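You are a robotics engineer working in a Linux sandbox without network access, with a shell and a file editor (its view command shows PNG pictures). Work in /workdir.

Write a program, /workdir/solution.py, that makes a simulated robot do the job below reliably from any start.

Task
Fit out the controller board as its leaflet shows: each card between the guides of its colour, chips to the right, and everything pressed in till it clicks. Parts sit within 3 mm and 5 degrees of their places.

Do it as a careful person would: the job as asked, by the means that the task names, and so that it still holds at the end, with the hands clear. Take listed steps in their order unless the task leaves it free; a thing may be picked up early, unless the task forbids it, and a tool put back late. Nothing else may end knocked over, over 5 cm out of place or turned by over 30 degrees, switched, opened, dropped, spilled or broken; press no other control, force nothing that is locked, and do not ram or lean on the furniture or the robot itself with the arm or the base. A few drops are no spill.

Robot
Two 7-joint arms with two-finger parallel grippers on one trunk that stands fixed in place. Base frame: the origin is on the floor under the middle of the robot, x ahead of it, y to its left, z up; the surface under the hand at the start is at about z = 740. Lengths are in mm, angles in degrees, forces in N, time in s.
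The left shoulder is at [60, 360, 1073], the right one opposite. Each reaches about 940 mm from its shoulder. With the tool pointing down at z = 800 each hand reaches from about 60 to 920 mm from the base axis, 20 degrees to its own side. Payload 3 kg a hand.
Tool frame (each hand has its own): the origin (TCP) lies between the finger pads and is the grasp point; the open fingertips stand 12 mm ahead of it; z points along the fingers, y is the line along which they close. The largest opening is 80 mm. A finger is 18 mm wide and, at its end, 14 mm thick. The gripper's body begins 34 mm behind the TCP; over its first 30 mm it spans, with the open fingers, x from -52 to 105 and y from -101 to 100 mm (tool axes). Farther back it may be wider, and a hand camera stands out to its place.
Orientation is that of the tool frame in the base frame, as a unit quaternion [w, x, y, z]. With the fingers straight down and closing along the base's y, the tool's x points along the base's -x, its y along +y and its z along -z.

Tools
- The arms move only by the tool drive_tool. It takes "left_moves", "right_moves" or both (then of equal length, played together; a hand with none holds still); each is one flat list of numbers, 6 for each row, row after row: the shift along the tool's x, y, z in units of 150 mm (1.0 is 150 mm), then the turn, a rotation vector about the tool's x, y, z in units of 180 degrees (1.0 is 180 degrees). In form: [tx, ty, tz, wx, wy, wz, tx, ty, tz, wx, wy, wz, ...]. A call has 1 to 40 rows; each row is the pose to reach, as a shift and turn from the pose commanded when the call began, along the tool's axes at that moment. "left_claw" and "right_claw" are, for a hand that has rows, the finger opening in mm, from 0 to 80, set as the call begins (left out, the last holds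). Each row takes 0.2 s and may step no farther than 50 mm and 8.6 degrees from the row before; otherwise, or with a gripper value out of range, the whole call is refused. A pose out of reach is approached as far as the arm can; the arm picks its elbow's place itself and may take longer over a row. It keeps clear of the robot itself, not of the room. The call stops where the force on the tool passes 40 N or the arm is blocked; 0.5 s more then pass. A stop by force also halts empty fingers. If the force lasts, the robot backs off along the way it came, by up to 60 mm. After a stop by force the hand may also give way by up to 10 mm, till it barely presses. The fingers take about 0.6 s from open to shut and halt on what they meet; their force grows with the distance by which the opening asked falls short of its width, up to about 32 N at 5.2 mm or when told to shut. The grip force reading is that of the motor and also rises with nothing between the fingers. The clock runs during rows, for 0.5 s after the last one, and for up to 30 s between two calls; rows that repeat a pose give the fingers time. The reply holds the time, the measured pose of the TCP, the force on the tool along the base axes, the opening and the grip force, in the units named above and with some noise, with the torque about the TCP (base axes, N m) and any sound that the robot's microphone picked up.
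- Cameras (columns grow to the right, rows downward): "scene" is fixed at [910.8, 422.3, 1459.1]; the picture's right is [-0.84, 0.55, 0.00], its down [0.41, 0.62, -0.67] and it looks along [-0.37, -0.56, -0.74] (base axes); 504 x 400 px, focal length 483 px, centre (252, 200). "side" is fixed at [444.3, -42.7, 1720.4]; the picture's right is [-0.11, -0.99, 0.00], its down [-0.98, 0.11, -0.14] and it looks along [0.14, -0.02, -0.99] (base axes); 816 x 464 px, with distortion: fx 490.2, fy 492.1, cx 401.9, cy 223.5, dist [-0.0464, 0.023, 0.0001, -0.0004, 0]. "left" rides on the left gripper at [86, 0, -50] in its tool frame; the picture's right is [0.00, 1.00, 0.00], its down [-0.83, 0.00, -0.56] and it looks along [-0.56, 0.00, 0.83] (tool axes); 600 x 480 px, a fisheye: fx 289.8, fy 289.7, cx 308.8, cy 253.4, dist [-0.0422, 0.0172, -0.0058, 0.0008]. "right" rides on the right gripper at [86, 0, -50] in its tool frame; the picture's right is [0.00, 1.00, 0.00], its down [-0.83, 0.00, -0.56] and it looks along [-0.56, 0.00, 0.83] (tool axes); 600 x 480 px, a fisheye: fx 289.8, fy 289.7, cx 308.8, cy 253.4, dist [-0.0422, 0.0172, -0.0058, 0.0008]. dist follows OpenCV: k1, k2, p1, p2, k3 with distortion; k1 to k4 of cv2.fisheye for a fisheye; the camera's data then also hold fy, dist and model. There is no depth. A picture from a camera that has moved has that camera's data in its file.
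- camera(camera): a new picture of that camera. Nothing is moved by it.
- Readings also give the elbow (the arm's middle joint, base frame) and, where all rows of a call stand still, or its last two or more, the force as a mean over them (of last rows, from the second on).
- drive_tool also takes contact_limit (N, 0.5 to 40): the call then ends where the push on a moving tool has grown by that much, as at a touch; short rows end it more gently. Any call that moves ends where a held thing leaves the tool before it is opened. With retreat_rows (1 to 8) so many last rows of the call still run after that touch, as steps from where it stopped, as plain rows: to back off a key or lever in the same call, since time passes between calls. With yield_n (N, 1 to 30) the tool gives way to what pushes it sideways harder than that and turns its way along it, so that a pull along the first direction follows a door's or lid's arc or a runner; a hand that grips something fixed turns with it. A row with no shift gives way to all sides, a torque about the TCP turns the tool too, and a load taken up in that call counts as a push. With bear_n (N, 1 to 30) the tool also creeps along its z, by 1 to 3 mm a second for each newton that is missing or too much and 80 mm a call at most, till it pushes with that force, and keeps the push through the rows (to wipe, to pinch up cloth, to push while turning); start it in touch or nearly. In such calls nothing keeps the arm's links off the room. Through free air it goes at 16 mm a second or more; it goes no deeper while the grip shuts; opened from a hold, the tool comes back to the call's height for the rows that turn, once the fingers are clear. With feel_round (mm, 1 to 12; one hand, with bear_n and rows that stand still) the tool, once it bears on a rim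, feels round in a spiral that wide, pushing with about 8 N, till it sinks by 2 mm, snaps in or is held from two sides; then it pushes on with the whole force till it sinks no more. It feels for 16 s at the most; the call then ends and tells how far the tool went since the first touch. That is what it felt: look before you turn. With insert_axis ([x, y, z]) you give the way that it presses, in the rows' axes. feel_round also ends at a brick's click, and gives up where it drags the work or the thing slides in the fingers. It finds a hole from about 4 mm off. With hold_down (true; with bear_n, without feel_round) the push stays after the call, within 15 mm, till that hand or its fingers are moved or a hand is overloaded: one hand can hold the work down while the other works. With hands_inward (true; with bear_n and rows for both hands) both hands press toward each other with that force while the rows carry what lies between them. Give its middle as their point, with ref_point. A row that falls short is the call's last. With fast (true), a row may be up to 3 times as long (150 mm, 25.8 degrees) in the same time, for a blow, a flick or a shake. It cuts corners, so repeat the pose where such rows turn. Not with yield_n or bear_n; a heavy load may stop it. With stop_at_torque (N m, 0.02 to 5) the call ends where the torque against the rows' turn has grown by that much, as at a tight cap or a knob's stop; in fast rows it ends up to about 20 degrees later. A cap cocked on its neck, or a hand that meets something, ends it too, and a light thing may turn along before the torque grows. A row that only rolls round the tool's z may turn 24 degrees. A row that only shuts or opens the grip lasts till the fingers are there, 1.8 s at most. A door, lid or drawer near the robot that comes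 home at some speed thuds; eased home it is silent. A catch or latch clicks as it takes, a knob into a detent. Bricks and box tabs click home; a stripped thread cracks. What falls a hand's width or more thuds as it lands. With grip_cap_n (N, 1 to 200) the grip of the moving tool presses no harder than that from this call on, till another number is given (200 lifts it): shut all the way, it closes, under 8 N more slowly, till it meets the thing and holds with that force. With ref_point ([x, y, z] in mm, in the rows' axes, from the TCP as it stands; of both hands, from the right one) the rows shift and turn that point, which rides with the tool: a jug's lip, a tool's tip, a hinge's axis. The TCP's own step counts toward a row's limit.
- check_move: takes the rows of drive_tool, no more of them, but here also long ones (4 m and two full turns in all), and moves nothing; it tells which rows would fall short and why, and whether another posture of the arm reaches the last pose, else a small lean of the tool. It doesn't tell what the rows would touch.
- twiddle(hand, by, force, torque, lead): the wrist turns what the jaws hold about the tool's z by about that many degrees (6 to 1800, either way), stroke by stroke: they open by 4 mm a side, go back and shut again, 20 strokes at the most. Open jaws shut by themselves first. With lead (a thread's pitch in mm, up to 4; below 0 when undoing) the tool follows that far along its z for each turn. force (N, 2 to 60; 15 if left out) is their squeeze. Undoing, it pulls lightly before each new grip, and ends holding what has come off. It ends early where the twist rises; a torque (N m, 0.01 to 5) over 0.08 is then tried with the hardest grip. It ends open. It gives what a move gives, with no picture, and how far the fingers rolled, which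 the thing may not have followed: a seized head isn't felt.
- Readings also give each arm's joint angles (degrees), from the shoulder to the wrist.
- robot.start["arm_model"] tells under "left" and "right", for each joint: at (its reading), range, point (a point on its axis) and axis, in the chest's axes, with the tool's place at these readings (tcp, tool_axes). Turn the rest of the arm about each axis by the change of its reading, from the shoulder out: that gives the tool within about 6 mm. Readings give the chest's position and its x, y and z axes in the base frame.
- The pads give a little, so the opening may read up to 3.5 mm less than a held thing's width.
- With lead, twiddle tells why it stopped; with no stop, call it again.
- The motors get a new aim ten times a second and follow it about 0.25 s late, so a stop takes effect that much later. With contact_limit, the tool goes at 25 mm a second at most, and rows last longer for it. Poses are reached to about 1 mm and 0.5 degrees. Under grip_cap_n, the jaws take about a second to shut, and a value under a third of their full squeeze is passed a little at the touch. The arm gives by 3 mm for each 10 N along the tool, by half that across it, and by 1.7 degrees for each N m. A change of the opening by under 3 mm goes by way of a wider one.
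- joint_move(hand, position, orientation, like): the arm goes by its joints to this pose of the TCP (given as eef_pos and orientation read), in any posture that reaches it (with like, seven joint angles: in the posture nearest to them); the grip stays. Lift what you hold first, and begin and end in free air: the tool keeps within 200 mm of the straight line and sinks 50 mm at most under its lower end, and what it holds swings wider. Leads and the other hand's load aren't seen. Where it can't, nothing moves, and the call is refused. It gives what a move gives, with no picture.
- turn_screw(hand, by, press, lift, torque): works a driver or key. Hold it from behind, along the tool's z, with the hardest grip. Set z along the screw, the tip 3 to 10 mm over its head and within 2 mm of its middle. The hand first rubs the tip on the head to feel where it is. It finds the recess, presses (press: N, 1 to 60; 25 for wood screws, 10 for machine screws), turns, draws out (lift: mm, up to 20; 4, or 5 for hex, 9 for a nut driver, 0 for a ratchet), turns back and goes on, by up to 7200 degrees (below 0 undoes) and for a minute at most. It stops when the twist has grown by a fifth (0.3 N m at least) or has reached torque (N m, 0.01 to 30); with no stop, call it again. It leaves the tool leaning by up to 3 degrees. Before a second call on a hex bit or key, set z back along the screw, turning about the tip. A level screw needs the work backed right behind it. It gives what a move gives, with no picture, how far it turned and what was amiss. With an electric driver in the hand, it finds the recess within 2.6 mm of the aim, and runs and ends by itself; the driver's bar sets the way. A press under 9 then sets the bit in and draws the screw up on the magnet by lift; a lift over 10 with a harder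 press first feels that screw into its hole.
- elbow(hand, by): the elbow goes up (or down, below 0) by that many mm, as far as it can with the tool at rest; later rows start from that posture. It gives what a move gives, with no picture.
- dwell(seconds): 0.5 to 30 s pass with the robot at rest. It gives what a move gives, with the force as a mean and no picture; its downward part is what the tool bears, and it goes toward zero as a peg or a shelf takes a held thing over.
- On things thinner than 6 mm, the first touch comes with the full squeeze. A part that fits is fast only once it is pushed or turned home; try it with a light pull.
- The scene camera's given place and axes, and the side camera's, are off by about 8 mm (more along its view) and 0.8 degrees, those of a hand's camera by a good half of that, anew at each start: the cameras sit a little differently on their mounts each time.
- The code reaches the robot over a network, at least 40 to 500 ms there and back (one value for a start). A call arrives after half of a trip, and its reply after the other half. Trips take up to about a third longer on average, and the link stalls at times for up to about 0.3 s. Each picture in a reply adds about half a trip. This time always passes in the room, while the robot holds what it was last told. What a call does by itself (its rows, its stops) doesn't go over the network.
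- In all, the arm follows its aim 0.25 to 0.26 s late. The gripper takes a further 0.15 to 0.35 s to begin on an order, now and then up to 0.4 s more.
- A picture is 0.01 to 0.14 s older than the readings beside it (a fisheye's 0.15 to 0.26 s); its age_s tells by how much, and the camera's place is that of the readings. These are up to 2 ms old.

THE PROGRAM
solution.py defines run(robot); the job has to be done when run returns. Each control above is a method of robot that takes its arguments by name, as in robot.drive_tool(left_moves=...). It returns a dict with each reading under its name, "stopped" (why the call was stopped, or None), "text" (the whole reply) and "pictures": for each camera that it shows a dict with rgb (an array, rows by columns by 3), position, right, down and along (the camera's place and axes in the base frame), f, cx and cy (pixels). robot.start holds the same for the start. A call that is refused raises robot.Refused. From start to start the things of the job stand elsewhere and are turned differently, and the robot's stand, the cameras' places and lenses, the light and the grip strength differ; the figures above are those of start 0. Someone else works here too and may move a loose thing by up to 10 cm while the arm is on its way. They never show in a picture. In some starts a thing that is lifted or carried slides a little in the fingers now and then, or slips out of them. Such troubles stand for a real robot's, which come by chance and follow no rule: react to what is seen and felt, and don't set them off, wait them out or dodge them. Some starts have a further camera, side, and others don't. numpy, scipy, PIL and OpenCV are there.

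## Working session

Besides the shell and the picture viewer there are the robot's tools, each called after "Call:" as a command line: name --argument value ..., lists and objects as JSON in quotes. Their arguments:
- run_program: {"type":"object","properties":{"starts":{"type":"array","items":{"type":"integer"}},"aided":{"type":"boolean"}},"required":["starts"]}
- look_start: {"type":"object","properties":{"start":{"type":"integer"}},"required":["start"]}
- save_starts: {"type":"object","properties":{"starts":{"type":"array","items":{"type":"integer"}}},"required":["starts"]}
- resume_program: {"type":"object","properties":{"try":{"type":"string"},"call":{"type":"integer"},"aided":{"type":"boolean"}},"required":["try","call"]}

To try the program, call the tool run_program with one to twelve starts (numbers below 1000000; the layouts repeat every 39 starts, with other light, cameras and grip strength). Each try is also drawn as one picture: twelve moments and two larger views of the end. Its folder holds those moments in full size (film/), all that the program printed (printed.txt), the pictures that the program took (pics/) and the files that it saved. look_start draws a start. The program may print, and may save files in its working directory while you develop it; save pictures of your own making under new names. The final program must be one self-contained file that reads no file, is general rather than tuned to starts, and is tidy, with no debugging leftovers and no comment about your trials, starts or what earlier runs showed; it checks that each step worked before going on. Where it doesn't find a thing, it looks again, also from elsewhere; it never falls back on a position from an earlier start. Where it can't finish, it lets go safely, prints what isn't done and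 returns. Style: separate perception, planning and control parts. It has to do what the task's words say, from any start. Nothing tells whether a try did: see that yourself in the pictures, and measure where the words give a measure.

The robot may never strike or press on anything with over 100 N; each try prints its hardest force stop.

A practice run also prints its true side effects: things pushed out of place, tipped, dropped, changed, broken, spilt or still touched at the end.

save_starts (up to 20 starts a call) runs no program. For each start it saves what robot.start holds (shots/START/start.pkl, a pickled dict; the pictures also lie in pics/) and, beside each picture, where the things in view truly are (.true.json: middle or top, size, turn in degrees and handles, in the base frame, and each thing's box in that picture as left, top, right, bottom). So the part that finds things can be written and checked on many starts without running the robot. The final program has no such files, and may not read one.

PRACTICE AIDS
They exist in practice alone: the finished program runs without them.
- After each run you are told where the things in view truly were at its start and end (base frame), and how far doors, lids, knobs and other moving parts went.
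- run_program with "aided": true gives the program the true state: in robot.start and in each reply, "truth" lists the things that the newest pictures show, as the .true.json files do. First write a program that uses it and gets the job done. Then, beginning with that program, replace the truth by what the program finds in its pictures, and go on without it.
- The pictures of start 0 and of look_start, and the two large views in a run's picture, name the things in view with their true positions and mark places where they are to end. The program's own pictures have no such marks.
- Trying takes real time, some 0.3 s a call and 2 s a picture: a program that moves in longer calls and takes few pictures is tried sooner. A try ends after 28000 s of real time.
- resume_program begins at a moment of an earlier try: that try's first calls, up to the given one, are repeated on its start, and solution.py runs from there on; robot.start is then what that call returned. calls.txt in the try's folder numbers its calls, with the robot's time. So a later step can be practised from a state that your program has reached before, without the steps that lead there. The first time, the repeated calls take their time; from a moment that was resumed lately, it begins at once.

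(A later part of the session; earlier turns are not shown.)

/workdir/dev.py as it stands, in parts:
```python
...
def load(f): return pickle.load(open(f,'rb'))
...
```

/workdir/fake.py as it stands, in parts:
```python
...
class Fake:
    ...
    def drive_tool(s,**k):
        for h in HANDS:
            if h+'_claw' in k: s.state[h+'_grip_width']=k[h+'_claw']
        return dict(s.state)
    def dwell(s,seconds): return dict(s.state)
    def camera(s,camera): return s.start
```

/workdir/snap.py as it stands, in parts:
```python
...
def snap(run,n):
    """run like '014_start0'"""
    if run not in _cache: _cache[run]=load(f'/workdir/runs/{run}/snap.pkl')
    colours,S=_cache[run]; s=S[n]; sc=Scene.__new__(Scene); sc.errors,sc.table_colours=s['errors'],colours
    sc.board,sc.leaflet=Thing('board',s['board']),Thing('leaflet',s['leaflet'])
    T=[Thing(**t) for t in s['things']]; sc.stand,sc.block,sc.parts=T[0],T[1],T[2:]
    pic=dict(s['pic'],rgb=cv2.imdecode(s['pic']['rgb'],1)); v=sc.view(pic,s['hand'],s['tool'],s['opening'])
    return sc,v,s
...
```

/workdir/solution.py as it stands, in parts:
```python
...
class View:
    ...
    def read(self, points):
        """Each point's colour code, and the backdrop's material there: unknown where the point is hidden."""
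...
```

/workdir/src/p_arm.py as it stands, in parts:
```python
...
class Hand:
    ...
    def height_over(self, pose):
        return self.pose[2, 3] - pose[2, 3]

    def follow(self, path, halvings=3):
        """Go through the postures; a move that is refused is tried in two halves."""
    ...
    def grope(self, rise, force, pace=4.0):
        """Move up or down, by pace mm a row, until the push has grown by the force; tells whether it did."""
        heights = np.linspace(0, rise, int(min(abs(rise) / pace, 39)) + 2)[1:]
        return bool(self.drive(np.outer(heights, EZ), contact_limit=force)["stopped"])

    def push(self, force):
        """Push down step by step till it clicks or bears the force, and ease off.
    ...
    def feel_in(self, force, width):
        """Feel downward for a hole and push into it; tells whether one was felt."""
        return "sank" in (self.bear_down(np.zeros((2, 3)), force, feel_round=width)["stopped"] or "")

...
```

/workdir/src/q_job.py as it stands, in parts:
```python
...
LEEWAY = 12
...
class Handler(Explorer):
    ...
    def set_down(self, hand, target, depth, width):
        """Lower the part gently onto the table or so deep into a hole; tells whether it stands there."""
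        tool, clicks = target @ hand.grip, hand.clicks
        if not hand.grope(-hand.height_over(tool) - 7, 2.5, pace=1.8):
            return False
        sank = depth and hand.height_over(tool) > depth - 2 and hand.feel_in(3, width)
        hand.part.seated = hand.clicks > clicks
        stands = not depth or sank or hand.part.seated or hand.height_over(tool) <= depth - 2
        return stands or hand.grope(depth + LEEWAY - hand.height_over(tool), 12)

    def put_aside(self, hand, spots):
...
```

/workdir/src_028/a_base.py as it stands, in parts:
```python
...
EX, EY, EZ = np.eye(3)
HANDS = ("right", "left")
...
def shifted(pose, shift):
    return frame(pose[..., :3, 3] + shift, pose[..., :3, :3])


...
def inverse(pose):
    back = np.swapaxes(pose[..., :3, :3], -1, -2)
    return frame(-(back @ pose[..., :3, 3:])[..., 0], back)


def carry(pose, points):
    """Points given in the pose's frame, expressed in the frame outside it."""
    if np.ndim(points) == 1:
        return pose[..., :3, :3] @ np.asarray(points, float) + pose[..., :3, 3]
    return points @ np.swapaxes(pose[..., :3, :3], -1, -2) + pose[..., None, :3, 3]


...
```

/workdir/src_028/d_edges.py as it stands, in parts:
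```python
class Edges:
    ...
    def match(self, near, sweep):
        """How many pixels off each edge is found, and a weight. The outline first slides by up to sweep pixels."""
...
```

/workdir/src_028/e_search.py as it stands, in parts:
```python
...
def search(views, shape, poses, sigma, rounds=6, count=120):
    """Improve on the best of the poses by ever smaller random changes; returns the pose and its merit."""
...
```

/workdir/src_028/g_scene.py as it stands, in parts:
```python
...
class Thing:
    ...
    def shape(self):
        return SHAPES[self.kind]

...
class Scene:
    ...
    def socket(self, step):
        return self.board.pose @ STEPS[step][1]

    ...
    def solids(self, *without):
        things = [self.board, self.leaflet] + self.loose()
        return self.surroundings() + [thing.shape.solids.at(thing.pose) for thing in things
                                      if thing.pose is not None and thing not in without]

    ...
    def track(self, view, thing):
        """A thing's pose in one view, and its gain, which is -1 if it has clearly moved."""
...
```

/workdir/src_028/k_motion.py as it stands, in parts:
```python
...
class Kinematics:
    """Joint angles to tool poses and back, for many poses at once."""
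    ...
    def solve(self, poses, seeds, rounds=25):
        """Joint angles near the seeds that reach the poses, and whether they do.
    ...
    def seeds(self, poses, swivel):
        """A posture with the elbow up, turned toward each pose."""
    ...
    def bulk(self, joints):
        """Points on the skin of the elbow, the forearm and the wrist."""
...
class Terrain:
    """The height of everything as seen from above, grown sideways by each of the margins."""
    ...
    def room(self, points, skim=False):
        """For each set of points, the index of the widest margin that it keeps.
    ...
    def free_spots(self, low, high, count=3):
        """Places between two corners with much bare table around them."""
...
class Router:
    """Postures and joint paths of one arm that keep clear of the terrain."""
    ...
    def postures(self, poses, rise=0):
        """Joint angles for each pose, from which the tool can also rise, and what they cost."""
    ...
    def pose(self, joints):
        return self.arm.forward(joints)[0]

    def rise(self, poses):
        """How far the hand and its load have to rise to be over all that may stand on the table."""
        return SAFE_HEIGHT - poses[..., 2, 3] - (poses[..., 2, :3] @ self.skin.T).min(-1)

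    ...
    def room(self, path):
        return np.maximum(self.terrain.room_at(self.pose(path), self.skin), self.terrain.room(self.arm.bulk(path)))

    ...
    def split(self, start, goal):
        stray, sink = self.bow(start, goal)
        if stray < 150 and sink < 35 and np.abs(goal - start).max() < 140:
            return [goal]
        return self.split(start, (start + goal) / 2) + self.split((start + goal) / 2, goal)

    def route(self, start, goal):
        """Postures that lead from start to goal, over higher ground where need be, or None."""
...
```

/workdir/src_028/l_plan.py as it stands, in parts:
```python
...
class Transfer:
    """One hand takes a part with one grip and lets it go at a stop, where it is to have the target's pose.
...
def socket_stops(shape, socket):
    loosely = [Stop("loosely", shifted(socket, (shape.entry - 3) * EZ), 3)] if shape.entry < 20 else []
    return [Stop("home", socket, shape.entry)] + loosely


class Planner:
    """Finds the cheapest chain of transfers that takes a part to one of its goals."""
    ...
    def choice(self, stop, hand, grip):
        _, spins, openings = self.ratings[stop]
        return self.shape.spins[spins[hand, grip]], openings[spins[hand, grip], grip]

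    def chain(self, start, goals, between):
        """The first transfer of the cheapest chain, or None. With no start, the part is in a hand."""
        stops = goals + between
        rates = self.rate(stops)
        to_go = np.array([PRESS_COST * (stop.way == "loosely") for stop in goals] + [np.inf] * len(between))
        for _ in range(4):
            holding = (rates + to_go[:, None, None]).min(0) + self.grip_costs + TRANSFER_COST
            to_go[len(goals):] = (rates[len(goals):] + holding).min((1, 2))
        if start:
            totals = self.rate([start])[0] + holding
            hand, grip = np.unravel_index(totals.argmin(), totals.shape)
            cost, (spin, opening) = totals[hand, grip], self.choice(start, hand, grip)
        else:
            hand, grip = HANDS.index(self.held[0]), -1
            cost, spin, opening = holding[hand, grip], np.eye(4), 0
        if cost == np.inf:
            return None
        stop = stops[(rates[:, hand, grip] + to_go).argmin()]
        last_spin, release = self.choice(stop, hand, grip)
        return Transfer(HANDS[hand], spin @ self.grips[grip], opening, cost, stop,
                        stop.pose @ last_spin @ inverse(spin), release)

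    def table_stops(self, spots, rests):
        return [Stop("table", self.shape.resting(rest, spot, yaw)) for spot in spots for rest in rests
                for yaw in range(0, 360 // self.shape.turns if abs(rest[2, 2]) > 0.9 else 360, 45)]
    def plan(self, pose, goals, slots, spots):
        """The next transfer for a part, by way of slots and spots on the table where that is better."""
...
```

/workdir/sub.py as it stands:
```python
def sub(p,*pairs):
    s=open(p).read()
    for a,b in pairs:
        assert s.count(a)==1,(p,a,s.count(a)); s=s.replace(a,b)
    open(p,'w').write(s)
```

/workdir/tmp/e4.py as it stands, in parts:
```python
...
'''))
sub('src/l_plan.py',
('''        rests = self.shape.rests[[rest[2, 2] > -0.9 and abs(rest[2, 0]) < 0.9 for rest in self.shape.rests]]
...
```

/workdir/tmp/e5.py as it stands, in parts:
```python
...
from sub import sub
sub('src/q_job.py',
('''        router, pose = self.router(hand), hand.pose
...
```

View /workdir/v/a.png

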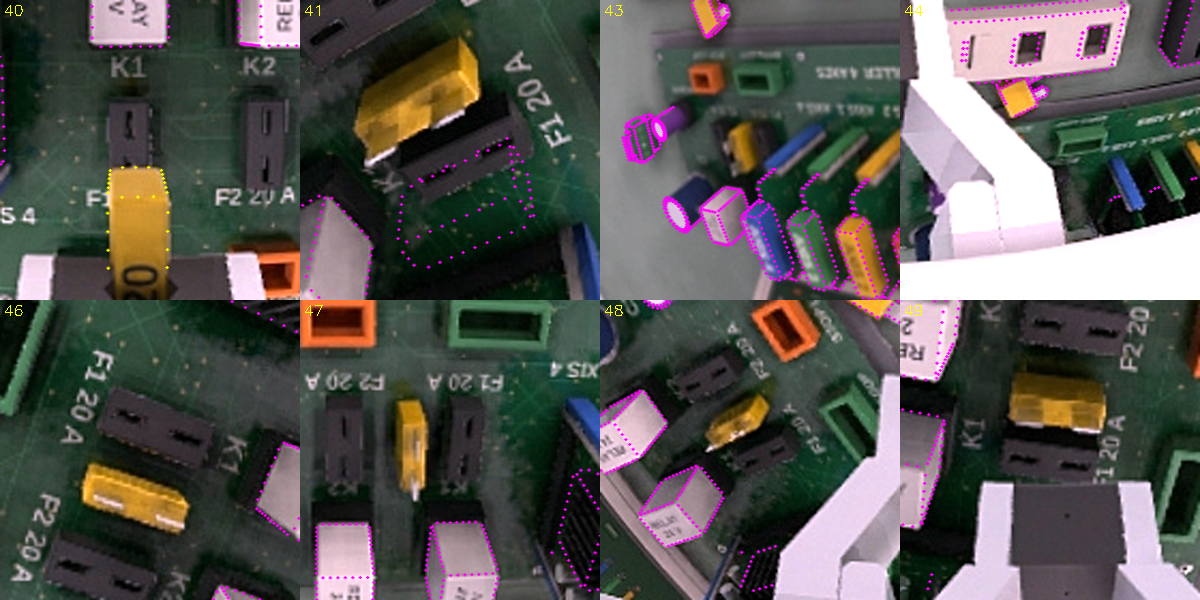

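```bash
cd /workdir && python - <<'EOF'
from sub import sub
sub('src/q_job.py',
('''        sank = depth and hand.height_over(tool) > depth - 2 and hand.feel_in(3, width)
        hand.part.seated = hand.clicks > clicks
        stands = not depth or sank or hand.part.seated or hand.height_over(tool) <= depth - 2
        return stands or hand.grope(depth + LEEWAY - hand.height_over(tool), 12)
''','''        if not depth:
            return True
        if hand.clicks == clicks:
            hand.push(4.5)
        stands = hand.height_over(tool) < depth - 3 or hand.clicks > clicks or hand.feel_in(3, width)
        hand.part.seated = hand.clicks > clicks
        return stands or hand.part.seated or hand.height_over(tool) < depth - 3 \\
            or hand.grope(depth + LEEWAY - hand.height_over(tool), 12)
'''))
sub('src/l_plan.py',('shifted(socket, (shape.entry - 3) * EZ), 3)]','shifted(socket, (shape.entry - 4.5) * EZ), 4.5)]'))
EOF
cat fake.py dev.py data.py | head -120; cat src/e_search.py
```

```text
from dev import *
class Fake:
    class Refused(Exception): pass
    def __init__(s,i):
        s.start=load(f'/workdir/shots/{i}/start.pkl'); s.start['truth']=truth(i); s.state=dict(s.start,stopped=None); s.n=0
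    def joint_move(s,hand,position,orientation,like):
        s.n+=1; s.state.update({hand+'_eef_pos':position,hand+'_orientation':orientation,hand+'_joint angles':like}); return dict(s.state)
    def drive_tool(s,**k):
        for h in HANDS:
            if h+'_claw' in k: s.state[h+'_grip_width']=k[h+'_claw']
        return dict(s.state)
    def dwell(s,seconds): return dict(s.state)
    def camera(s,camera): return s.start
import pickle,time,json,glob,os,sys
sys.path.insert(0,'/workdir')
for _f in sorted(glob.glob('/workdir/src/[a-z]_*.py')): exec(compile(open(_f).read(),_f,'exec'))
from mont import mont
from truth import truth
np.set_printoptions(suppress=True,precision=2,linewidth=200)
MOUNT=frame([86,0,-50],np.transpose([[0,1,0],[-.8274,0,-.5617],[-.5617,0,.8274]]))
def load(f): return pickle.load(open(f,'rb'))
def hview(pic,hand,n,opening=80):
    v=View(pic,hand,n); return View(pic,hand,n,v.stated@inverse(MOUNT),opening)
def draw(v,things,scale=2,gain=1.4,occl=()):
    im=cv2.resize(np.clip(v.rgb[...,::-1]*gain,0,255).astype(np.uint8),None,fx=scale,fy=scale,interpolation=cv2.INTER_CUBIC)
    S=[s.solids.at(p) for s,p in things]+list(occl)
    for s,p in things:
        E=s.edges; P=carry(p,E[:,:3]); d=P-v.eye; r=np.linalg.norm(d,axis=1); dist,_=v.cast(S,d/r[:,None])
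        a=np.einsum('ni,ni->n',E[:,6:9]@p[:3,:3].T,d)<0; b=np.einsum('ni,ni->n',E[:,9:12]@p[:3,:3].T,d)<0
        ok=(dist>r-1)&np.where(E[:,13]>0,a^b,a|b)
        for u in v.project(P[ok]): cv2.circle(im,tuple(np.clip(((u+.5)*scale-.5)*16,-1e6,1e6).astype(int).tolist()),14,(255,0,255),-1,cv2.LINE_AA,4)
    return im
from dev import *
def dataset(n):
    f=glob.glob(f'/workdir/runs/*_start{n}/data.pkl')[-1]
    st,out=load(f)
    for o in out: o[4]['rgb']=cv2.imdecode(o[4]['rgb'],1)
    return st,out
def alltruth(st,out):
    T={}
    for t in st['truth']+[t for o in out for t in (o[5] or [])]: T.setdefault((t['name'],tuple(np.round(np.array(t['centre'])/4))),t)
    return list(T.values())
KIND={'relay':'relay','blade fuse':'fuse','green loop plug':'green plug','orange loop plug':'orange plug','capacitor':'capacitor','memory cell':'memory cell','card stand':'stand','parts block':'block'}
KIND.update({f'{c} circuit card':f'{c} card' for c in CARD_COLOURS})
def truth_things(T):
    out=[]
    for t in T:
        k=KIND.get(t['name']); c=np.array(t['centre']); yaw=t['yaw']
        if k is None: continue
        s=SHAPES[k]
        if 'card' in k:
            P=yawed(c,yaw+90)@frame((0,0,0),turn([3 if k!='white card' else 3,0,0]))@frame((0,0 if k=='white card' else 1.6,-42))
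        elif k=='fuse':
            P=yawed(c,yaw+90)@frame((0,0,0),turn([t['tilt'],0,0]))@frame((0,0,-15))
        elif k=='relay' and t['tilt']>45: continue
        else: P=yawed([*c[:2],TABLE],yaw+(90 if k in('relay','stand','block') else 0))
        out.append((k,P))
    return out
def true_board(st,out):
    b=[t for t in alltruth(st,out) if t['name']=='parts block'][0]['centre']
    return frame([b[0]+145,round((b[1]+108.5)/10)*10,TABLE])

def pose_err(kind,P,Q):
    s=SHAPES[kind]; d=carry(P,s.body)-carry(Q,s.body)
    if s.turns>2: return d,np.degrees(np.arccos(min(1,P[:3,2]@Q[:3,2])))
    return d,min(np.linalg.norm(difference(P,Q@yawed((0,0,0),a))[3:]) for a in ((0,180) if s.turns==2 else (0,)))
def report(sc,TT,lim=(1.6,3.5)):
    out=[]
    for th in sc.loose():
        if th.pose is None: out.append(f'{th.kind}: LOST'); continue
        E=[pose_err(k,th.pose,P) for k,P in TT if k==th.kind]
        if not E: continue
        d,a=min(E,key=lambda e:np.linalg.norm(e[0]))
        if th.kind=='fuse' and a>20 and np.linalg.norm(d)<12: continue
        if np.linalg.norm(d)>lim[0] or a>lim[1] or th.step is not None: out.append(f'{th.kind}: {d.round(1)} {a:.0f}deg')
    return '; '.join(out)
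from t_tone import tone
def crop(v,things,centre,half=32,out=200,occl=(),gain=1.0):
    u=v.project(centre); r=max(8,int(half*v.lens.focal[0]/np.linalg.norm(centre-v.eye))); sc=out/(2*r)
    M=np.array([[sc,0,(r-u[0])*sc],[0,sc,(r-u[1])*sc]])
    im=cv2.warpAffine(np.clip(v.rgb[...,::-1]*130*gain,0,255).astype(np.uint8),M,(out,out),flags=cv2.INTER_CUBIC)
    S=[s.solids.at(p) for s,p in things[:1]]+list(occl)
    for (s,p),col in zip(things,((255,0,255),(0,255,255),(255,255,0))):
        E=s.edges; P=carry(p,E[:,:3]); d=P-v.eye; r=np.linalg.norm(d,axis=1); dist,_=v.cast([s.solids.at(p)]+list(occl),d/r[:,None])
        a=np.einsum('ni,ni->n',E[:,6:9]@p[:3,:3].T,d)<0; b=np.einsum('ni,ni->n',E[:,9:12]@p[:3,:3].T,d)<0
        for q in v.project(P[(dist>r-1)&np.where(E[:,13]>0,a^b,a|b)]): cv2.circle(im,tuple(np.clip((M@[*q,1])*16,-1e6,1e6).astype(int).tolist()),13,col,-1,cv2.LINE_AA,4)
    return im
def restore(n):
    st,out=dataset(n); sc=Scene(st); sc.errors,sc.board.pose,sc.leaflet.pose,P=load(f'/workdir/tmp/s{n}.pkl')
    V=[sc.view(o[4],o[1],o[2],o[3]) for o in out]
    for v,p in zip(V,P): v.pose=p
    return sc,V,[o[0] for o in out],truth_things(alltruth(st,out))
N13=(432,433,434,436,437,440,441,444,450,451,455,456)
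# How freely a thing can shift and turn: lying on the table, standing in a slot, or anywhere.
ON_TABLE, IN_SLOT, ANY_WAY = np.array([[1, 1, 0, 0, 0, 4], [1, 1, 0.05, 0.1, 0.1, 1], [1, 1, 1, 4, 4, 4]])


def votes(views, material, points):
    """How much more the views speak for the material at each point than for the backdrop, from -1 to 1."""
    total, count = 0, 1
    for view in views:
        codes, behind = view.read(points)
        tells = (behind != UNKNOWN) & (behind != material)
        total, count = total + tells * (CHANCES[codes, material] - CHANCES[codes, behind]), count + tells
    return total / count


def merit(views, shape, poses):
    """For each pose, the area of skin in square mm whose pixels the shape explains better than the backdrop."""
    points, normals, own, seen = shape.patches
    points, total = carry(poses, points), 0
    for view in views:
        way = unit(carry(inverse(poses), view.eye) - shape.body)
        area = (way @ normals.T).clip(0) * seen[(way @ WAYS.T).argmax(1)]
        codes, behind = view.read(points)
        gain = CHANCES[codes, own] - np.where(own == GROUND, 0.5, CHANCES[codes, behind])
        total = total + (area * gain * (behind != UNKNOWN)).sum(1)
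    return total


def above_table(shape, poses):
    return shifted(poses, np.multiply.outer((-shape.clearance(poses)).clip(0), EZ))


def search(views, shape, poses, sigma, rounds=6, count=120):
    """Improve on the best of the poses by ever smaller random changes; returns the pose and its merit."""
    poses = above_table(shape, poses)
    random, scores = np.random.default_rng(0), merit(views, shape, poses)
    for k in range(rounds):
        best = np.argsort(-scores)[:10]
        parents = poses[random.choice(best, count)]
        pivots = frame(carry(parents, shape.body))
        trials = nudged(pivots, random.normal(size=(count, 6)) * sigma * 0.7 ** k) @ inverse(pivots) @ parents
        trials = above_table(shape, trials)
        poses, scores = np.concatenate([poses[best], trials]), np.append(scores[best], merit(views, shape, trials))
    return poses[scores.argmax()], scores.max()


def agreement(views, shape, pose, others):
    """How much better the shape explains the pixels it covers than the backdrop does.

    Returns that gain, from -1 to 1, and the area in square mm that it is drawn from, over all views.
    """
    gain, area, skin = 0.0, 1e-6, carry(pose, shape.skin)
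    for view in views:
        outline = view.project(skin)
        outline = outline[view.lens.shows(outline)]
        if len(outline) < 4:
            continue
        stride = int(np.sqrt(np.ptp(outline, axis=0).prod() / 1500)) + 1
        pixels = grid(*(np.arange(int(low), high, stride) for low, high in zip(outline.min(0), outline.max(0) + 1)))
        rays = view.rays(pixels)
        distance, material = shape.solids.at(pose).cast(view.eye, rays)
        depth, behind = view.cast(others, rays)
        tells = (distance < depth + 0.5) & (behind != UNKNOWN) & (behind != material) & view.lens.shows(pixels)
        codes = view.codes[tuple(pixels[tells, ::-1].astype(int).T)]
        size = (distance[tells] * stride / view.lens.focal[0]) ** 2
        gain += size @ (CHANCES[codes, material[tells]] - CHANCES[codes, behind[tells]])
        area += size.sum()
    return gain / area, area


def nearest_views(views, place, count=7):
    """The views that show a place from closest by."""
    around = place + grid((-8, 8), (-8, 8), (0, 8))
    showing = [view for view in views if np.mean(view.read(around)[1] != UNKNOWN) > 0.3]
    return sorted(showing, key=lambda view: np.linalg.norm(view.eye - place))[:count]


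def candidates(views, shape, low, high, count=4):
    """The places within a box where the views most speak for the shape's main colour."""
    axes = [np.arange(a, b, 6.0) for a, b in zip(low, high)]
    points = grid(*axes)
    volume = votes(views, shape.colour, points).reshape([len(axis) for axis in axes])
    volume = gaussian_filter(volume.clip(0), (0.8, 0.8, 0.6), mode="nearest").ravel()
    for _ in range(count):
        if volume.max() < 0.12:
            return
        close = np.linalg.norm(points - points[volume.argmax()], axis=1) < 1.3 * np.linalg.norm(shape.half)
        yield np.average(points[close], 0, (volume[close] - 0.6 * volume.max()).clip(0))
        volume[close] = 0


def settled(shape, pose):
    """The pose of rest on the table that this pose nearly is, or None."""
    body = carry(pose, shape.body)
    for rest, spin in itertools.product(shape.rests, shape.spins):
        swing = pose @ spin @ inverse(rest)
        if swing[2, 2] > np.cos(np.radians(9 if shape.turns > 2 else 5)):
            resting = shape.resting(rest, body[:2], np.degrees(np.arctan2(swing[1, 0], swing[0, 0])))
            return resting if abs(carry(resting, shape.body) - body)[2] < 2 else None
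    return None


def freedom(shape, pose):
    """How a thing that stays put in this pose may be off it."""
    if settled(shape, pose) is not None:
        return ON_TABLE
    return IN_SLOT if pose[2, 2] > 0.997 else ANY_WAY / 3


def best_of(views, shape, poses, others, favour):
    """The pose that agrees best with the views, each weighed by its favour, with its gain and area."""
    gains, areas = np.transpose([agreement(views, shape, pose, others) for pose in poses])
    best = (gains * areas * favour).argmax()
    return poses[best], gains[best], areas[best]


def polish(views, shape, pose, others):
    """The exact pose near a rough one."""
    pose = refine(views, shape, pose, others, 3 * ANY_WAY)
    resting = settled(shape, pose)
    if resting is None:
        return above_table(shape, pose)
    return refine(views, shape, resting, others, ON_TABLE, stages=((2, 0),) * 2)


def fit_at(views, shape, place, others):
    """The pose of a thing of this shape near a place, and its agreement with the views."""
    views = nearest_views(views, place)
    if not views:
        return None, -1, 0
    size, starts = min(np.linalg.norm(shape.half) / 4, 15), []
    for yaws in np.split(np.arange(0, 360, 10), 4)[:max(4 // shape.turns, 1)]:
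        starts += [(shape.resting(rest, place[:2], yaws), np.array([size, size, 0, 0, 0, 10])) for rest in shape.rests]
        if shape.entry:
            starts.append((yawed(place, yaws) @ frame(-shape.body), np.array([size, size, size, 2, 2, 10])))
    if shape.entry:
        tumbled = frame(place, Rotation.random(300, random_state=0).as_matrix())
        starts.append((tumbled @ frame(-shape.body), 4 * ANY_WAY))
    guesses = [search(views, shape, poses, sigma, rounds=3, count=50) + (sigma,) for poses, sigma in starts
               if abs(carry(poses[0], shape.body)[2] - place[2]) < 20]
    guesses = [search(views, shape, pose[None], sigma * 0.6)
               for pose, _, sigma in sorted(guesses, key=lambda guess: -guess[1])[:4]]
    poses = [polish(views, shape, pose, others) for pose, score in guesses
             if score > 0.8 * max(other for _, other in guesses)]
    favour = [1 if settled(shape, pose) is None else 1.08 if pose[2, 2] < 0.9 else 1.15 for pose in poses]
    return best_of(views, shape, poses, others, favour) if poses else (None, -1, 0)
```

```bash
cd /workdir && cat > t_route.py <<'EOF'
from snap import *
st=load('/workdir/shots/0/start.pkl'); arms={h:Kinematics(st,h) for h in HANDS}
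sc,v,s=snap('030_start606',72)
part=[t for t in sc.parts if t.kind=='orange plug'][0]
part.pose=sc.track(v,part)[0]
step=11; goals=socket_stops(part.shape,sc.socket(step))
pl=Planner(arms,sc.solids(part),part.shape); t=pl.plan(part.pose,goals,[],pl.terrain.free_spots((380,-440),(740,280)))
print(t.stop.way,t.cost,(t.target@t.grip)[:3])
tool=part.pose@t.grip; part.pose=None; part.held=True
r=Router(arms['right'],Terrain(sc.solids()),20,carry(inverse(t.grip),part.shape.skin))
(j0,),(c0,)=r.postures(tool[None],r.rise(tool)); h0=r.follow(j0,shifted(tool,r.rise(tool)*EZ)); print(j0,c0,h0)
P=t.target@t.grip; (j1,),(c1,)=r.postures(P[None],max(r.rise(P),0)); print(j1,c1,r.rise(P)); h1=r.follow(j1,shifted(P,r.rise(P)*EZ)); print(h1)
print(r.postures(P[None],110))
print(r.route(h0,h1)); print(arms['right'].low,arms['right'].high)
EOF
python t_route.py
```

```text
home 12.169433704896242 [[  -0.77   -0.      0.64  654.54]
 [  -0.      1.      0.   -207.29]
 [  -0.64   -0.     -0.77  781.  ]]
[ 71.54  36.81  -8.24 122.03 -53.64  55.79 -26.7 ] 0.0 [ 72.24  21.12  -8.11 127.23 -50.58  63.51 -34.99]
[0. 0. 0. 0. 0. 0. 0.] inf 95.80402363410917
None
(array([[0., 0., 0., 0., 0., 0., 0.]]), array([inf]))Traceback (most recent call last):
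  File "/workdir/t_route.py", line 14, in <module>
    print(r.route(h0,h1)); print(arms['right'].low,arms['right'].high)
          ~~~~~~~^^^^^^^
  File "/workdir/src/k_motion.py", line 251, in route
    middle = (start + goal) / 2
              ~~~~~~^~~~~~
TypeError: unsupported operand type(s) for +: 'float' and 'NoneType'
```

```bash
cd /workdir && sed -i '$d' t_route.py && cat >> t_route.py <<'EOF'
arm=arms['right']; print(arm.low,arm.high)
for d in ([0,0,0],[2,0,0],[-2,0,0],[0,0,2],[0,0,-2],[5,0,0],[0,0,5],[0,0,-5],[-5,0,0]):
    Q=shifted(P,np.array(d,float)); print(d,r.postures(Q[None],110))
for sw in (0,-30,30,-60,-90):
    low,ok=arm.solve(P[None],arm.seeds(P[None],sw)); high,ok2=arm.solve(shifted(P,110*EZ)[None],low); print(sw,low,ok,high,ok2,r.terrain.room(arm.bulk(low)))
EOF
python t_route.py
```

```text
home 12.169433704896242 [[  -0.77   -0.      0.64  654.54]
 [  -0.      1.      0.   -207.29]
 [  -0.64   -0.     -0.77  781.  ]]
[ 71.54  36.81  -8.24 122.03 -53.64  55.79 -26.7 ] 0.0 [ 72.24  21.12  -8.11 127.23 -50.58  63.51 -34.99]
[0. 0. 0. 0. 0. 0. 0.] inf 95.80402363410917
None
(array([[0., 0., 0., 0., 0., 0., 0.]]), array([inf]))
[-158.  -93. -158.   12. -158.  -27. -203.] [158.  93. 158. 168. 158. 173. 113.]
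[0, 0, 0] (array([[0., 0., 0., 0., 0., 0., 0.]]), array([inf]))
[2, 0, 0] (array([[0., 0., 0., 0., 0., 0., 0.]]), array([inf]))
[-2, 0, 0] (array([[0., 0., 0., 0., 0., 0., 0.]]), array([inf]))
[0, 0, 2] (array([[0., 0., 0., 0., 0., 0., 0.]]), array([inf]))
[0, 0, -2] (array([[0., 0., 0., 0., 0., 0., 0.]]), array([inf]))
[5, 0, 0] (array([[0., 0., 0., 0., 0., 0., 0.]]), array([inf]))
[0, 0, 5] (array([[0., 0., 0., 0., 0., 0., 0.]]), array([inf]))
[0, 0, -5] (array([[0., 0., 0., 0., 0., 0., 0.]]), array([inf]))
[-5, 0, 0] (array([[0., 0., 0., 0., 0., 0., 0.]]), array([inf]))
0 [[ 42.57  46.06 -26.47 128.75  -0.52 -27.    30.08]] [False] [[ 47.54  28.06 -30.74 135.28   5.12 -17.21  19.03]] [ True] [0]
-30 [[ 42.2   45.93 -25.95 128.75   0.16 -27.    29.24]] [False] [[ 47.25  27.99 -30.24 135.26   6.09 -17.22  18.09]] [ True] [0]
30 [[ 42.68  46.1  -26.62 128.75  -0.71 -27.    30.32]] [False] [[ 47.62  28.09 -30.88 135.29   4.85 -17.21  19.31]] [ True] [0]
-60 [[ 41.87  45.81 -25.47 128.75   0.77 -27.    28.48]] [False] [[ 46.98  27.92 -29.79 135.23   6.96 -17.23  17.23]] [ True] [0]
-90 [[ 42.33  45.97 -26.13 128.75  -0.08 -27.    29.53]] [False] [[ 47.35  28.02 -30.41 135.26   5.75 -17.22  18.42]] [ True] [0]
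```

```bash
cd /workdir && python - <<'EOF'
from sub import sub
sub('src/l_plan.py',
('''        last_spin, release = self.choice(stop, hand, grip)
        return Transfer(''','''        last_spin, release = self.choice(stop, hand, grip)
        for end, turned in ((start, spin), (stop, last_spin)):
            if end and self.routers[hand].postures(end.pose @ turned @ self.grips[[grip]], 110)[1][0] == np.inf:
                self.ratings[end][0][hand, self.families == self.families[grip]] = np.inf
                return self.chain(start, goals, between)
        return Transfer('''))
EOF
python t_route.py 2>&1 | head -8; grep -n "green plug" -A3 runs/030_start606/log.txt | head -5; sed -n '703,710p' runs/030_start606/calls.txt
```

```text
table 15.578345069506849 [[ -0.    -1.    -0.   380.  ]
 [ -0.5    0.    -0.87  18.71]
 [  0.87   0.    -0.5  771.  ]]
[112.88  48.92 -48.56 131.43  16.99  27.18  99.71] 0.9987609949470475 [121.52  31.24 -61.85 135.42  -2.6   37.4  107.8 ]
[ 62.95  51.38  -3.11  92.13 -23.46  92.02 -18.55] 0.0 110.00000000000001
[ 63.46  38.69  -3.18  96.35 -24.1   99.91 -21.7 ]
(array([[ 62.95,  51.38,  -3.11,  92.13, -23.46,  92.02, -18.55]]), array([0.]))
[-158.  -93. -158.   12. -158.  -27. -203.] [158.  93. 158. 168. 158. 173. 113.]
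322:PICK #692 green plug [883.8,-397.7,759.5] right w14 open28 tilt35 cost10.5
323-    #693 1045s r drive [665.,-208.,861.9] F[0.8,0.2,0.3] w28.2 
324:    v96 track green plug [-0.2,-0.7,-0.] [0.,-0.,1.] g0.79
325-    #699 1054s r grope4 [879.4,-398.7,770.8] F[0.1,-0.3,-0.2] w28.2 
326-    #700 1055s r drive [879.2,-398.9,771.] F[0.3,-0.5,0.3] w13.4 
703 1059.9 s joint_move
704 1062.3 s joint_move
705 1063.2 s joint_move
706 1064.3 s dwell
707 1064.4 s camera
708 1065.5 s joint_move
709 1067.0 s drive_tool
710 1067.8 s drive_tool
```

```bash
cd /workdir && cat > tmp/tilt_t.py <<'EOF'
import numpy as np, re
from scipy.spatial.transform import Rotation
def run(robot):
    S = {}
    def show(r, tag, pic=True):
        S['r'] = r
        t = [(t['centre'], t['tilt'], t['foot_top_z']) for t in robot.camera(camera='right')['truth'] if 'green loop' in t['name']] if pic else ''
        print(tag, r['right_eef_pos'], r['right_wrist_force'], re.findall(r'heard:[^\n]*', r['text']), t)
        return r
    r = show(robot.dwell(seconds=0.5), 'start')
    def R():
        w, x, y, z = S['r']['right_orientation']; return Rotation.from_quat([x, y, z, w]).as_matrix()
    def rows(P): return np.hstack([np.array(P, float) @ R() / 150, np.zeros((len(P), 3))]).ravel().tolist()
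    turn = np.array(TURN) @ R() / 180
    foot = (np.array([665, -150, r['right_eef_pos'][2] - 34]) - r['right_eef_pos']) @ R()
    r = show(robot.drive_tool(right_moves=[0, 0, 0, *turn], ref_point=foot.tolist()), 'turned')
    r = show(robot.drive_tool(right_moves=rows([[0, 0, -k * 2.5] for k in range(1, 12)]), contact_limit=3), 'touch')
    place = np.array(r['right_eef_pos'][:2])
    for k in range(30):
        step = [*(place - r['right_eef_pos'][:2] + np.array(r['right_wrist_force'][:2]) / 4), -1.2]
        r = robot.drive_tool(right_moves=rows([step])); click = 'snap' in r['text']
        show(r, 'push', click or r['right_wrist_force'][2] > 11)
        if click or r['right_wrist_force'][2] > 24: break
EOF
(echo "TURN=[5,0,0]"; cat tmp/tilt_t.py) > solution.py
```

```text
(no output)
```

Call:
resume_program --try "030_start606" --call 708 --aided true

```text
start 606: the program ran to its end; ended at 1079 s after 21 calls; force stops 0; side effects: ctl brake is still touched; picture: runs/031_start606/film.png
truly, at the start (base frame, mm): white circuit card middle [554.0, 36.0, 787.0], turned -90.0 degrees; red circuit card middle [554.0, -37.0, 787.0], turned -90.0 degrees; yellow circuit card middle [553.0, 107.0, 787.0], turned -90.0 degrees; green circuit card middle [554.0, -1.0, 787.0], turned -90.0 degrees; blue circuit card middle [554.0, 71.0, 787.0], turned -90.0 degrees; relay middle [632.0, -346.0, 762.0], turned 169.0 degrees; blade fuse middle [567.0, -106.0, 744.0], turned -158.0 degrees; relay middle [746.0, -383.0, 762.0], turned -123.0 degrees; blade fuse middle [616.0, -98.0, 745.0], turned 23.0 degrees; green loop plug middle [883.0, -398.0, 759.0], turned 9.0 degrees; orange loop plug middle [534.0, -341.0, 759.0], turned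 167.0 degrees; capacitor middle [707.0, -483.0, 763.0], turned -170.0 degrees; memory cell middle [474.0, -150.0, 757.0], turned 115.0 degrees; parts block middle [575.0, -218.0, 747.0], turned -90.0 degrees; card stand middle [554.0, 38.0, 753.0], turned -90.0 degrees; force sensor middle [585.0, 425.0, 752.0], turned -90.0 degrees
truly, at the end (base frame, mm): white circuit card middle [738.0, 35.0, 797.0], turned -90.0 degrees; red circuit card middle [738.0, -3.0, 797.0], turned -90.0 degrees; yellow circuit card middle [738.0, -39.0, 797.0], turned -90.0 degrees; green circuit card middle [738.0, -75.0, 797.0], turned -90.0 degrees; blue circuit card middle [738.0, -111.0, 797.0], turned -90.0 degrees; relay middle [763.0, -204.0, 777.0], turned 90.0 degrees; blade fuse middle [714.0, -205.0, 770.0], turned 90.0 degrees; relay middle [763.0, -158.0, 777.0], turned 90.0 degrees; blade fuse middle [714.0, -158.0, 770.0], turned -90.0 degrees; green loop plug middle [665.0, -150.0, 774.0], turned 90.0 degrees; orange loop plug middle [665.0, -207.0, 774.0], turned -90.0 degrees; capacitor middle [760.0, -253.0, 777.0], turned -15.0 degrees; memory cell middle [695.0, -253.0, 770.0], turned -49.0 degrees; parts block middle [575.0, -218.0, 747.0], turned -90.0 degrees; card stand middle [554.0, 38.0, 753.0], turned -89.0 degrees; controller leaflet middle [927.0, -126.0, 873.0], turned -87.0 degrees
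start [665.7, -153.8, 808.1] [-0.2, -0.4, -0.3] [] [([666.0, -150.0, 794.0], 5, [773.0, 814.0])]
turned [665.0, -156.3, 807.7] [0.8, 0.3, 0.1] [] [([665.0, -152.0, 793.0], 0, [774.0, 812.0])]
touch [665.3, -156.0, 797.1] [0.2, -0.2, -0.7] [] [([665.0, -151.0, 783.0], 0, [764.0, 802.0])]
push [665.3, -156.0, 797.0] [-0.8, 0.4, 2.9] [] 
push [665.3, -155.8, 796.9] [-1.2, 0.9, 4.4] [] 
push [665.2, -155.8, 796.7] [-1.2, 2.1, 6.1] [] 
push [665.1, -155.2, 796.3] [-1.8, 1.8, 8.7] [] 
push [664.8, -155.0, 796.0] [0.9, 4.0, 8.9] [] 
push [664.9, -155.1, 793.3] [0.7, 3.5, 7.5] [] 
push [665.1, -155.0, 792.9] [-4.1, 1.7, 9.8] [] 
push [665.3, -155.0, 792.6] [-3.5, 3.6, 11.2] [] [([665.0, -150.0, 778.0], 1, [759.0, 798.0])]
push [665.1, -155.1, 792.3] [-1.6, 4.6, 12.8] [] [([665.0, -150.0, 778.0], 1, [759.0, 797.0])]
push [664.9, -155.1, 789.8] [1.5, 3.8, 11.2] [] [([665.0, -150.0, 776.0], 1, [757.0, 795.0])]
push [665.0, -154.9, 788.5] [-1.3, 3.4, 11.1] ['heard: snap'] [([665.0, -150.0, 774.0], 1, [755.0, 794.0])]
```

```bash
cd /workdir && (echo "TURN=[-3,0,0]"; cat tmp/tilt_t.py) > solution.py
```

```text
(no output)
```

Call:
resume_program --try "030_start606" --call 708 --aided true

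```text
start 606: the program ran to its end; ended at 1081 s after 25 calls; force stops 0; side effects: ctl brake is still touched; picture: runs/032_start606/film.png
truly, at the start (base frame, mm): white circuit card middle [554.0, 36.0, 787.0], turned -90.0 degrees; red circuit card middle [554.0, -37.0, 787.0], turned -90.0 degrees; yellow circuit card middle [553.0, 107.0, 787.0], turned -90.0 degrees; green circuit card middle [554.0, -1.0, 787.0], turned -90.0 degrees; blue circuit card middle [554.0, 71.0, 787.0], turned -90.0 degrees; relay middle [632.0, -346.0, 762.0], turned 169.0 degrees; blade fuse middle [567.0, -106.0, 744.0], turned -158.0 degrees; relay middle [746.0, -383.0, 762.0], turned -123.0 degrees; blade fuse middle [616.0, -98.0, 745.0], turned 23.0 degrees; green loop plug middle [883.0, -398.0, 759.0], turned 9.0 degrees; orange loop plug middle [534.0, -341.0, 759.0], turned 167.0 degrees; capacitor middle [707.0, -483.0, 763.0], turned -170.0 degrees; memory cell middle [474.0, -150.0, 757.0], turned 115.0 degrees; parts block middle [575.0, -218.0, 747.0], turned -90.0 degrees; card stand middle [554.0, 38.0, 753.0], turned -90.0 degrees; force sensor middle [585.0, 425.0, 752.0], turned -90.0 degrees
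truly, at the end (base frame, mm): white circuit card middle [738.0, 35.0, 797.0], turned -90.0 degrees; red circuit card middle [738.0, -3.0, 797.0], turned -90.0 degrees; yellow circuit card middle [738.0, -39.0, 797.0], turned -90.0 degrees; green circuit card middle [738.0, -75.0, 797.0], turned -90.0 degrees; blue circuit card middle [738.0, -111.0, 797.0], turned -90.0 degrees; relay middle [763.0, -204.0, 777.0], turned 90.0 degrees; blade fuse middle [714.0, -205.0, 770.0], turned 90.0 degrees; relay middle [763.0, -158.0, 777.0], turned 90.0 degrees; blade fuse middle [714.0, -158.0, 770.0], turned -90.0 degrees; green loop plug middle [665.0, -149.0, 775.0], turned 90.0 degrees; orange loop plug middle [665.0, -207.0, 774.0], turned -90.0 degrees; capacitor middle [760.0, -253.0, 777.0], turned -15.0 degrees; memory cell middle [695.0, -253.0, 770.0], turned -49.0 degrees; parts block middle [575.0, -218.0, 747.0], turned -90.0 degrees; card stand middle [554.0, 38.0, 753.0], turned -89.0 degrees; controller leaflet middle [927.0, -126.0, 873.0], turned -87.0 degrees
start [665.7, -153.8, 808.1] [-0.2, -0.4, -0.3] [] [([666.0, -150.0, 794.0], 5, [773.0, 814.0])]
turned [665.1, -152.2, 807.9] [0.7, -0.3, -0.2] [] [([665.0, -149.0, 794.0], 8, [773.0, 815.0])]
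touch [665.2, -151.4, 795.4] [-0.6, -0.2, -0.3] [] [([665.0, -149.0, 781.0], 8, [760.0, 802.0])]
push [665.2, -151.4, 795.4] [-1.2, 0.4, 2.9] [] 
push [665.3, -151.4, 795.4] [-1.5, 0.7, 4.6] [] 
push [665.1, -151.4, 795.2] [0.6, 0.2, 5.5] [] 
push [665.2, -150.9, 794.6] [-2.1, 2.0, 9.3] [] 
push [665.0, -150.8, 794.5] [1.0, 1.6, 7.4] [] 
push [665.0, -150.7, 794.4] [1.0, 2.5, 10.0] [] 
push [665.1, -150.5, 793.0] [-2.2, 2.3, 9.8] [] 
push [665.0, -150.5, 792.3] [-3.1, 3.3, 12.7] [] [([665.0, -148.0, 778.0], 8, [757.0, 799.0])]
push [664.9, -150.9, 790.6] [-0.7, 2.9, 11.8] [] [([665.0, -148.0, 776.0], 7, [755.0, 797.0])]
push [664.9, -150.9, 790.5] [-0.7, 2.0, 12.4] [] [([665.0, -148.0, 776.0], 7, [755.0, 797.0])]
push [665.1, -151.1, 790.3] [-3.8, 3.0, 16.5] [] [([665.0, -148.0, 776.0], 7, [755.0, 797.0])]
push [665.2, -151.3, 789.6] [-4.4, 0.8, 16.8] [] [([665.0, -148.0, 775.0], 6, [755.0, 796.0])]
push [664.8, -151.7, 789.2] [-0.4, -0.2, 18.0] ['heard: snap'] [([665.0, -149.0, 775.0], 5, [755.0, 795.0])]
```

```bash
cd /workdir && (echo "TURN=[-3,0,0]"; cat tmp/tilt_t.py) | python -c "
import sys
s=sys.stdin.read()
s=s.replace('range(30)','range(70)').replace('/ 4), -1.2]','/ 4) * (1 if r[\'right_eef_pos\'][2] > 791.2 else 0.15), -1.2 if r[\'right_eef_pos\'][2] > 791.2 else -0.25]').replace('step = [*(place','step = [*(place').replace('r[\'right_wrist_force\'][2] > 11)','r[\'right_eef_pos\'][2] < 790.4)')
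s=s.replace(\"[(t['centre'], t['tilt'], t['foot_top_z'])\",\"[(t['tilt'], t['foot_top_z'][1])\").replace(\"    print(tag,\",\"    if t: print(tag,\").replace('\n    if t: print','\n        if t: print').replace('            if t: print','        if t: print')
print(s)" > solution.py; sed -n 5,10p solution.py; grep -n "step =" solution.py; python -c "import ast;ast.parse(open('solution.py').read())"
```

```text
    S = {}
    def show(r, tag, pic=True):
        S['r'] = r
        t = [(t['tilt'], t['foot_top_z'][1]) for t in robot.camera(camera='right')['truth'] if 'green loop' in t['name']] if pic else ''
        if t: print(tag, r['right_eef_pos'], r['right_wrist_force'], re.findall(r'heard:[^\n]*', r['text']), t)
        return r
21:        step = [*(place - r['right_eef_pos'][:2] + np.array(r['right_wrist_force'][:2]) / 4) * (1 if r['right_eef_pos'][2] > 791.2 else 0.15), -1.2 if r['right_eef_pos'][2] > 791.2 else -0.25]
```

Call:
resume_program --try "030_start606" --call 708 --aided true

```text
start 606: the program ran to its end; ended at 1086 s after 34 calls; force stops 0; side effects: ctl brake is still touched; picture: runs/033_start606/film.png
truly, at the start (base frame, mm): white circuit card middle [554.0, 36.0, 787.0], turned -90.0 degrees; red circuit card middle [554.0, -37.0, 787.0], turned -90.0 degrees; yellow circuit card middle [553.0, 107.0, 787.0], turned -90.0 degrees; green circuit card middle [554.0, -1.0, 787.0], turned -90.0 degrees; blue circuit card middle [554.0, 71.0, 787.0], turned -90.0 degrees; relay middle [632.0, -346.0, 762.0], turned 169.0 degrees; blade fuse middle [567.0, -106.0, 744.0], turned -158.0 degrees; relay middle [746.0, -383.0, 762.0], turned -123.0 degrees; blade fuse middle [616.0, -98.0, 745.0], turned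 23.0 degrees; green loop plug middle [883.0, -398.0, 759.0], turned 9.0 degrees; orange loop plug middle [534.0, -341.0, 759.0], turned 167.0 degrees; capacitor middle [707.0, -483.0, 763.0], turned -170.0 degrees; memory cell middle [474.0, -150.0, 757.0], turned 115.0 degrees; parts block middle [575.0, -218.0, 747.0], turned -90.0 degrees; card stand middle [554.0, 38.0, 753.0], turned -90.0 degrees; force sensor middle [585.0, 425.0, 752.0], turned -90.0 degrees
truly, at the end (base frame, mm): white circuit card middle [738.0, 35.0, 797.0], turned -90.0 degrees; red circuit card middle [738.0, -3.0, 797.0], turned -90.0 degrees; yellow circuit card middle [738.0, -39.0, 797.0], turned -90.0 degrees; green circuit card middle [738.0, -75.0, 797.0], turned -90.0 degrees; blue circuit card middle [738.0, -111.0, 797.0], turned -90.0 degrees; relay middle [763.0, -204.0, 777.0], turned 90.0 degrees; blade fuse middle [714.0, -205.0, 770.0], turned 90.0 degrees; relay middle [763.0, -158.0, 777.0], turned 90.0 degrees; blade fuse middle [714.0, -158.0, 770.0], turned -90.0 degrees; green loop plug middle [665.0, -149.0, 775.0], turned 90.0 degrees; orange loop plug middle [665.0, -207.0, 774.0], turned -90.0 degrees; capacitor middle [760.0, -253.0, 777.0], turned -15.0 degrees; memory cell middle [695.0, -253.0, 770.0], turned -49.0 degrees; parts block middle [575.0, -218.0, 747.0], turned -90.0 degrees; card stand middle [554.0, 38.0, 753.0], turned -89.0 degrees; controller leaflet middle [927.0, -126.0, 873.0], turned -87.0 degrees
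start [665.7, -153.8, 808.1] [-0.2, -0.4, -0.3] [] [(5, 814.0)]
turned [665.1, -152.2, 807.9] [0.7, -0.3, -0.2] [] [(8, 815.0)]
touch [665.2, -151.5, 795.5] [0.2, -0.5, -0.5] [] [(8, 802.0)]
push [664.8, -151.0, 790.3] [-0.5, 2.9, 14.9] [] [(7, 797.0)]
push [664.9, -151.1, 790.2] [-1.2, 1.1, 15.7] [] [(7, 797.0)]
push [664.9, -151.1, 790.1] [-2.0, 2.1, 14.9] [] [(7, 796.0)]
push [664.9, -151.1, 790.1] [-0.7, 2.3, 14.9] [] [(7, 796.0)]
push [664.9, -151.2, 790.0] [-1.0, 1.7, 14.0] [] [(7, 796.0)]
push [664.9, -151.2, 790.0] [-0.8, 3.1, 15.6] [] [(6, 796.0)]
push [664.9, -151.3, 790.0] [-0.9, 2.4, 15.1] [] [(6, 796.0)]
push [664.9, -151.7, 789.6] [-1.2, 2.2, 16.8] ['heard: snap'] [(5, 796.0)]
```

```bash
cd /workdir && cat > tmp/rot.py <<'EOF'
import sys,glob,re,numpy as np,collections
H=collections.defaultdict(list)
for pat in sys.argv[1:]:
  for d in sorted(glob.glob(f'runs/{pat}*')):
    for l in open(d+'/log.txt').read().split('\n'):
        if l.startswith('PICK'): kind=re.match(r'PICK #\d+ (.*?) \[',l).group(1); pk=l; way=None
        m=re.search(r'PLACE #\d+ (\w+) tool(\S+) tilt(\d+)',l)
        if m: way=m.group(1); pl=l
        m=re.search(r'TRUE (\S+) tilt (\d+) vs (\d+)',l)
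        if m and way in('home','loosely'):
            e=abs(int(m.group(2))-int(m.group(3))); H['card' if 'card' in kind else kind].append(min(e,9))
            if e>=3 and 'card' not in kind: print(d[5:],pk[5:],'=>',pl.split()[2],pl.split()[-2],l.strip())
for k,v in H.items(): print(k,len(v),np.bincount(v))
EOF
python tmp/rot.py 018 021 022 023 029 030
```

```text
Traceback (most recent call last):
  File "/workdir/tmp/rot.py", line 5, in <module>
    for l in open(d+'/log.txt').read().split('\n'):
             ~~~~^^^^^^^^^^^^^^
FileNotFoundError: [Errno 2] No such file or directory: 'runs/018_start469/log.txt'
```

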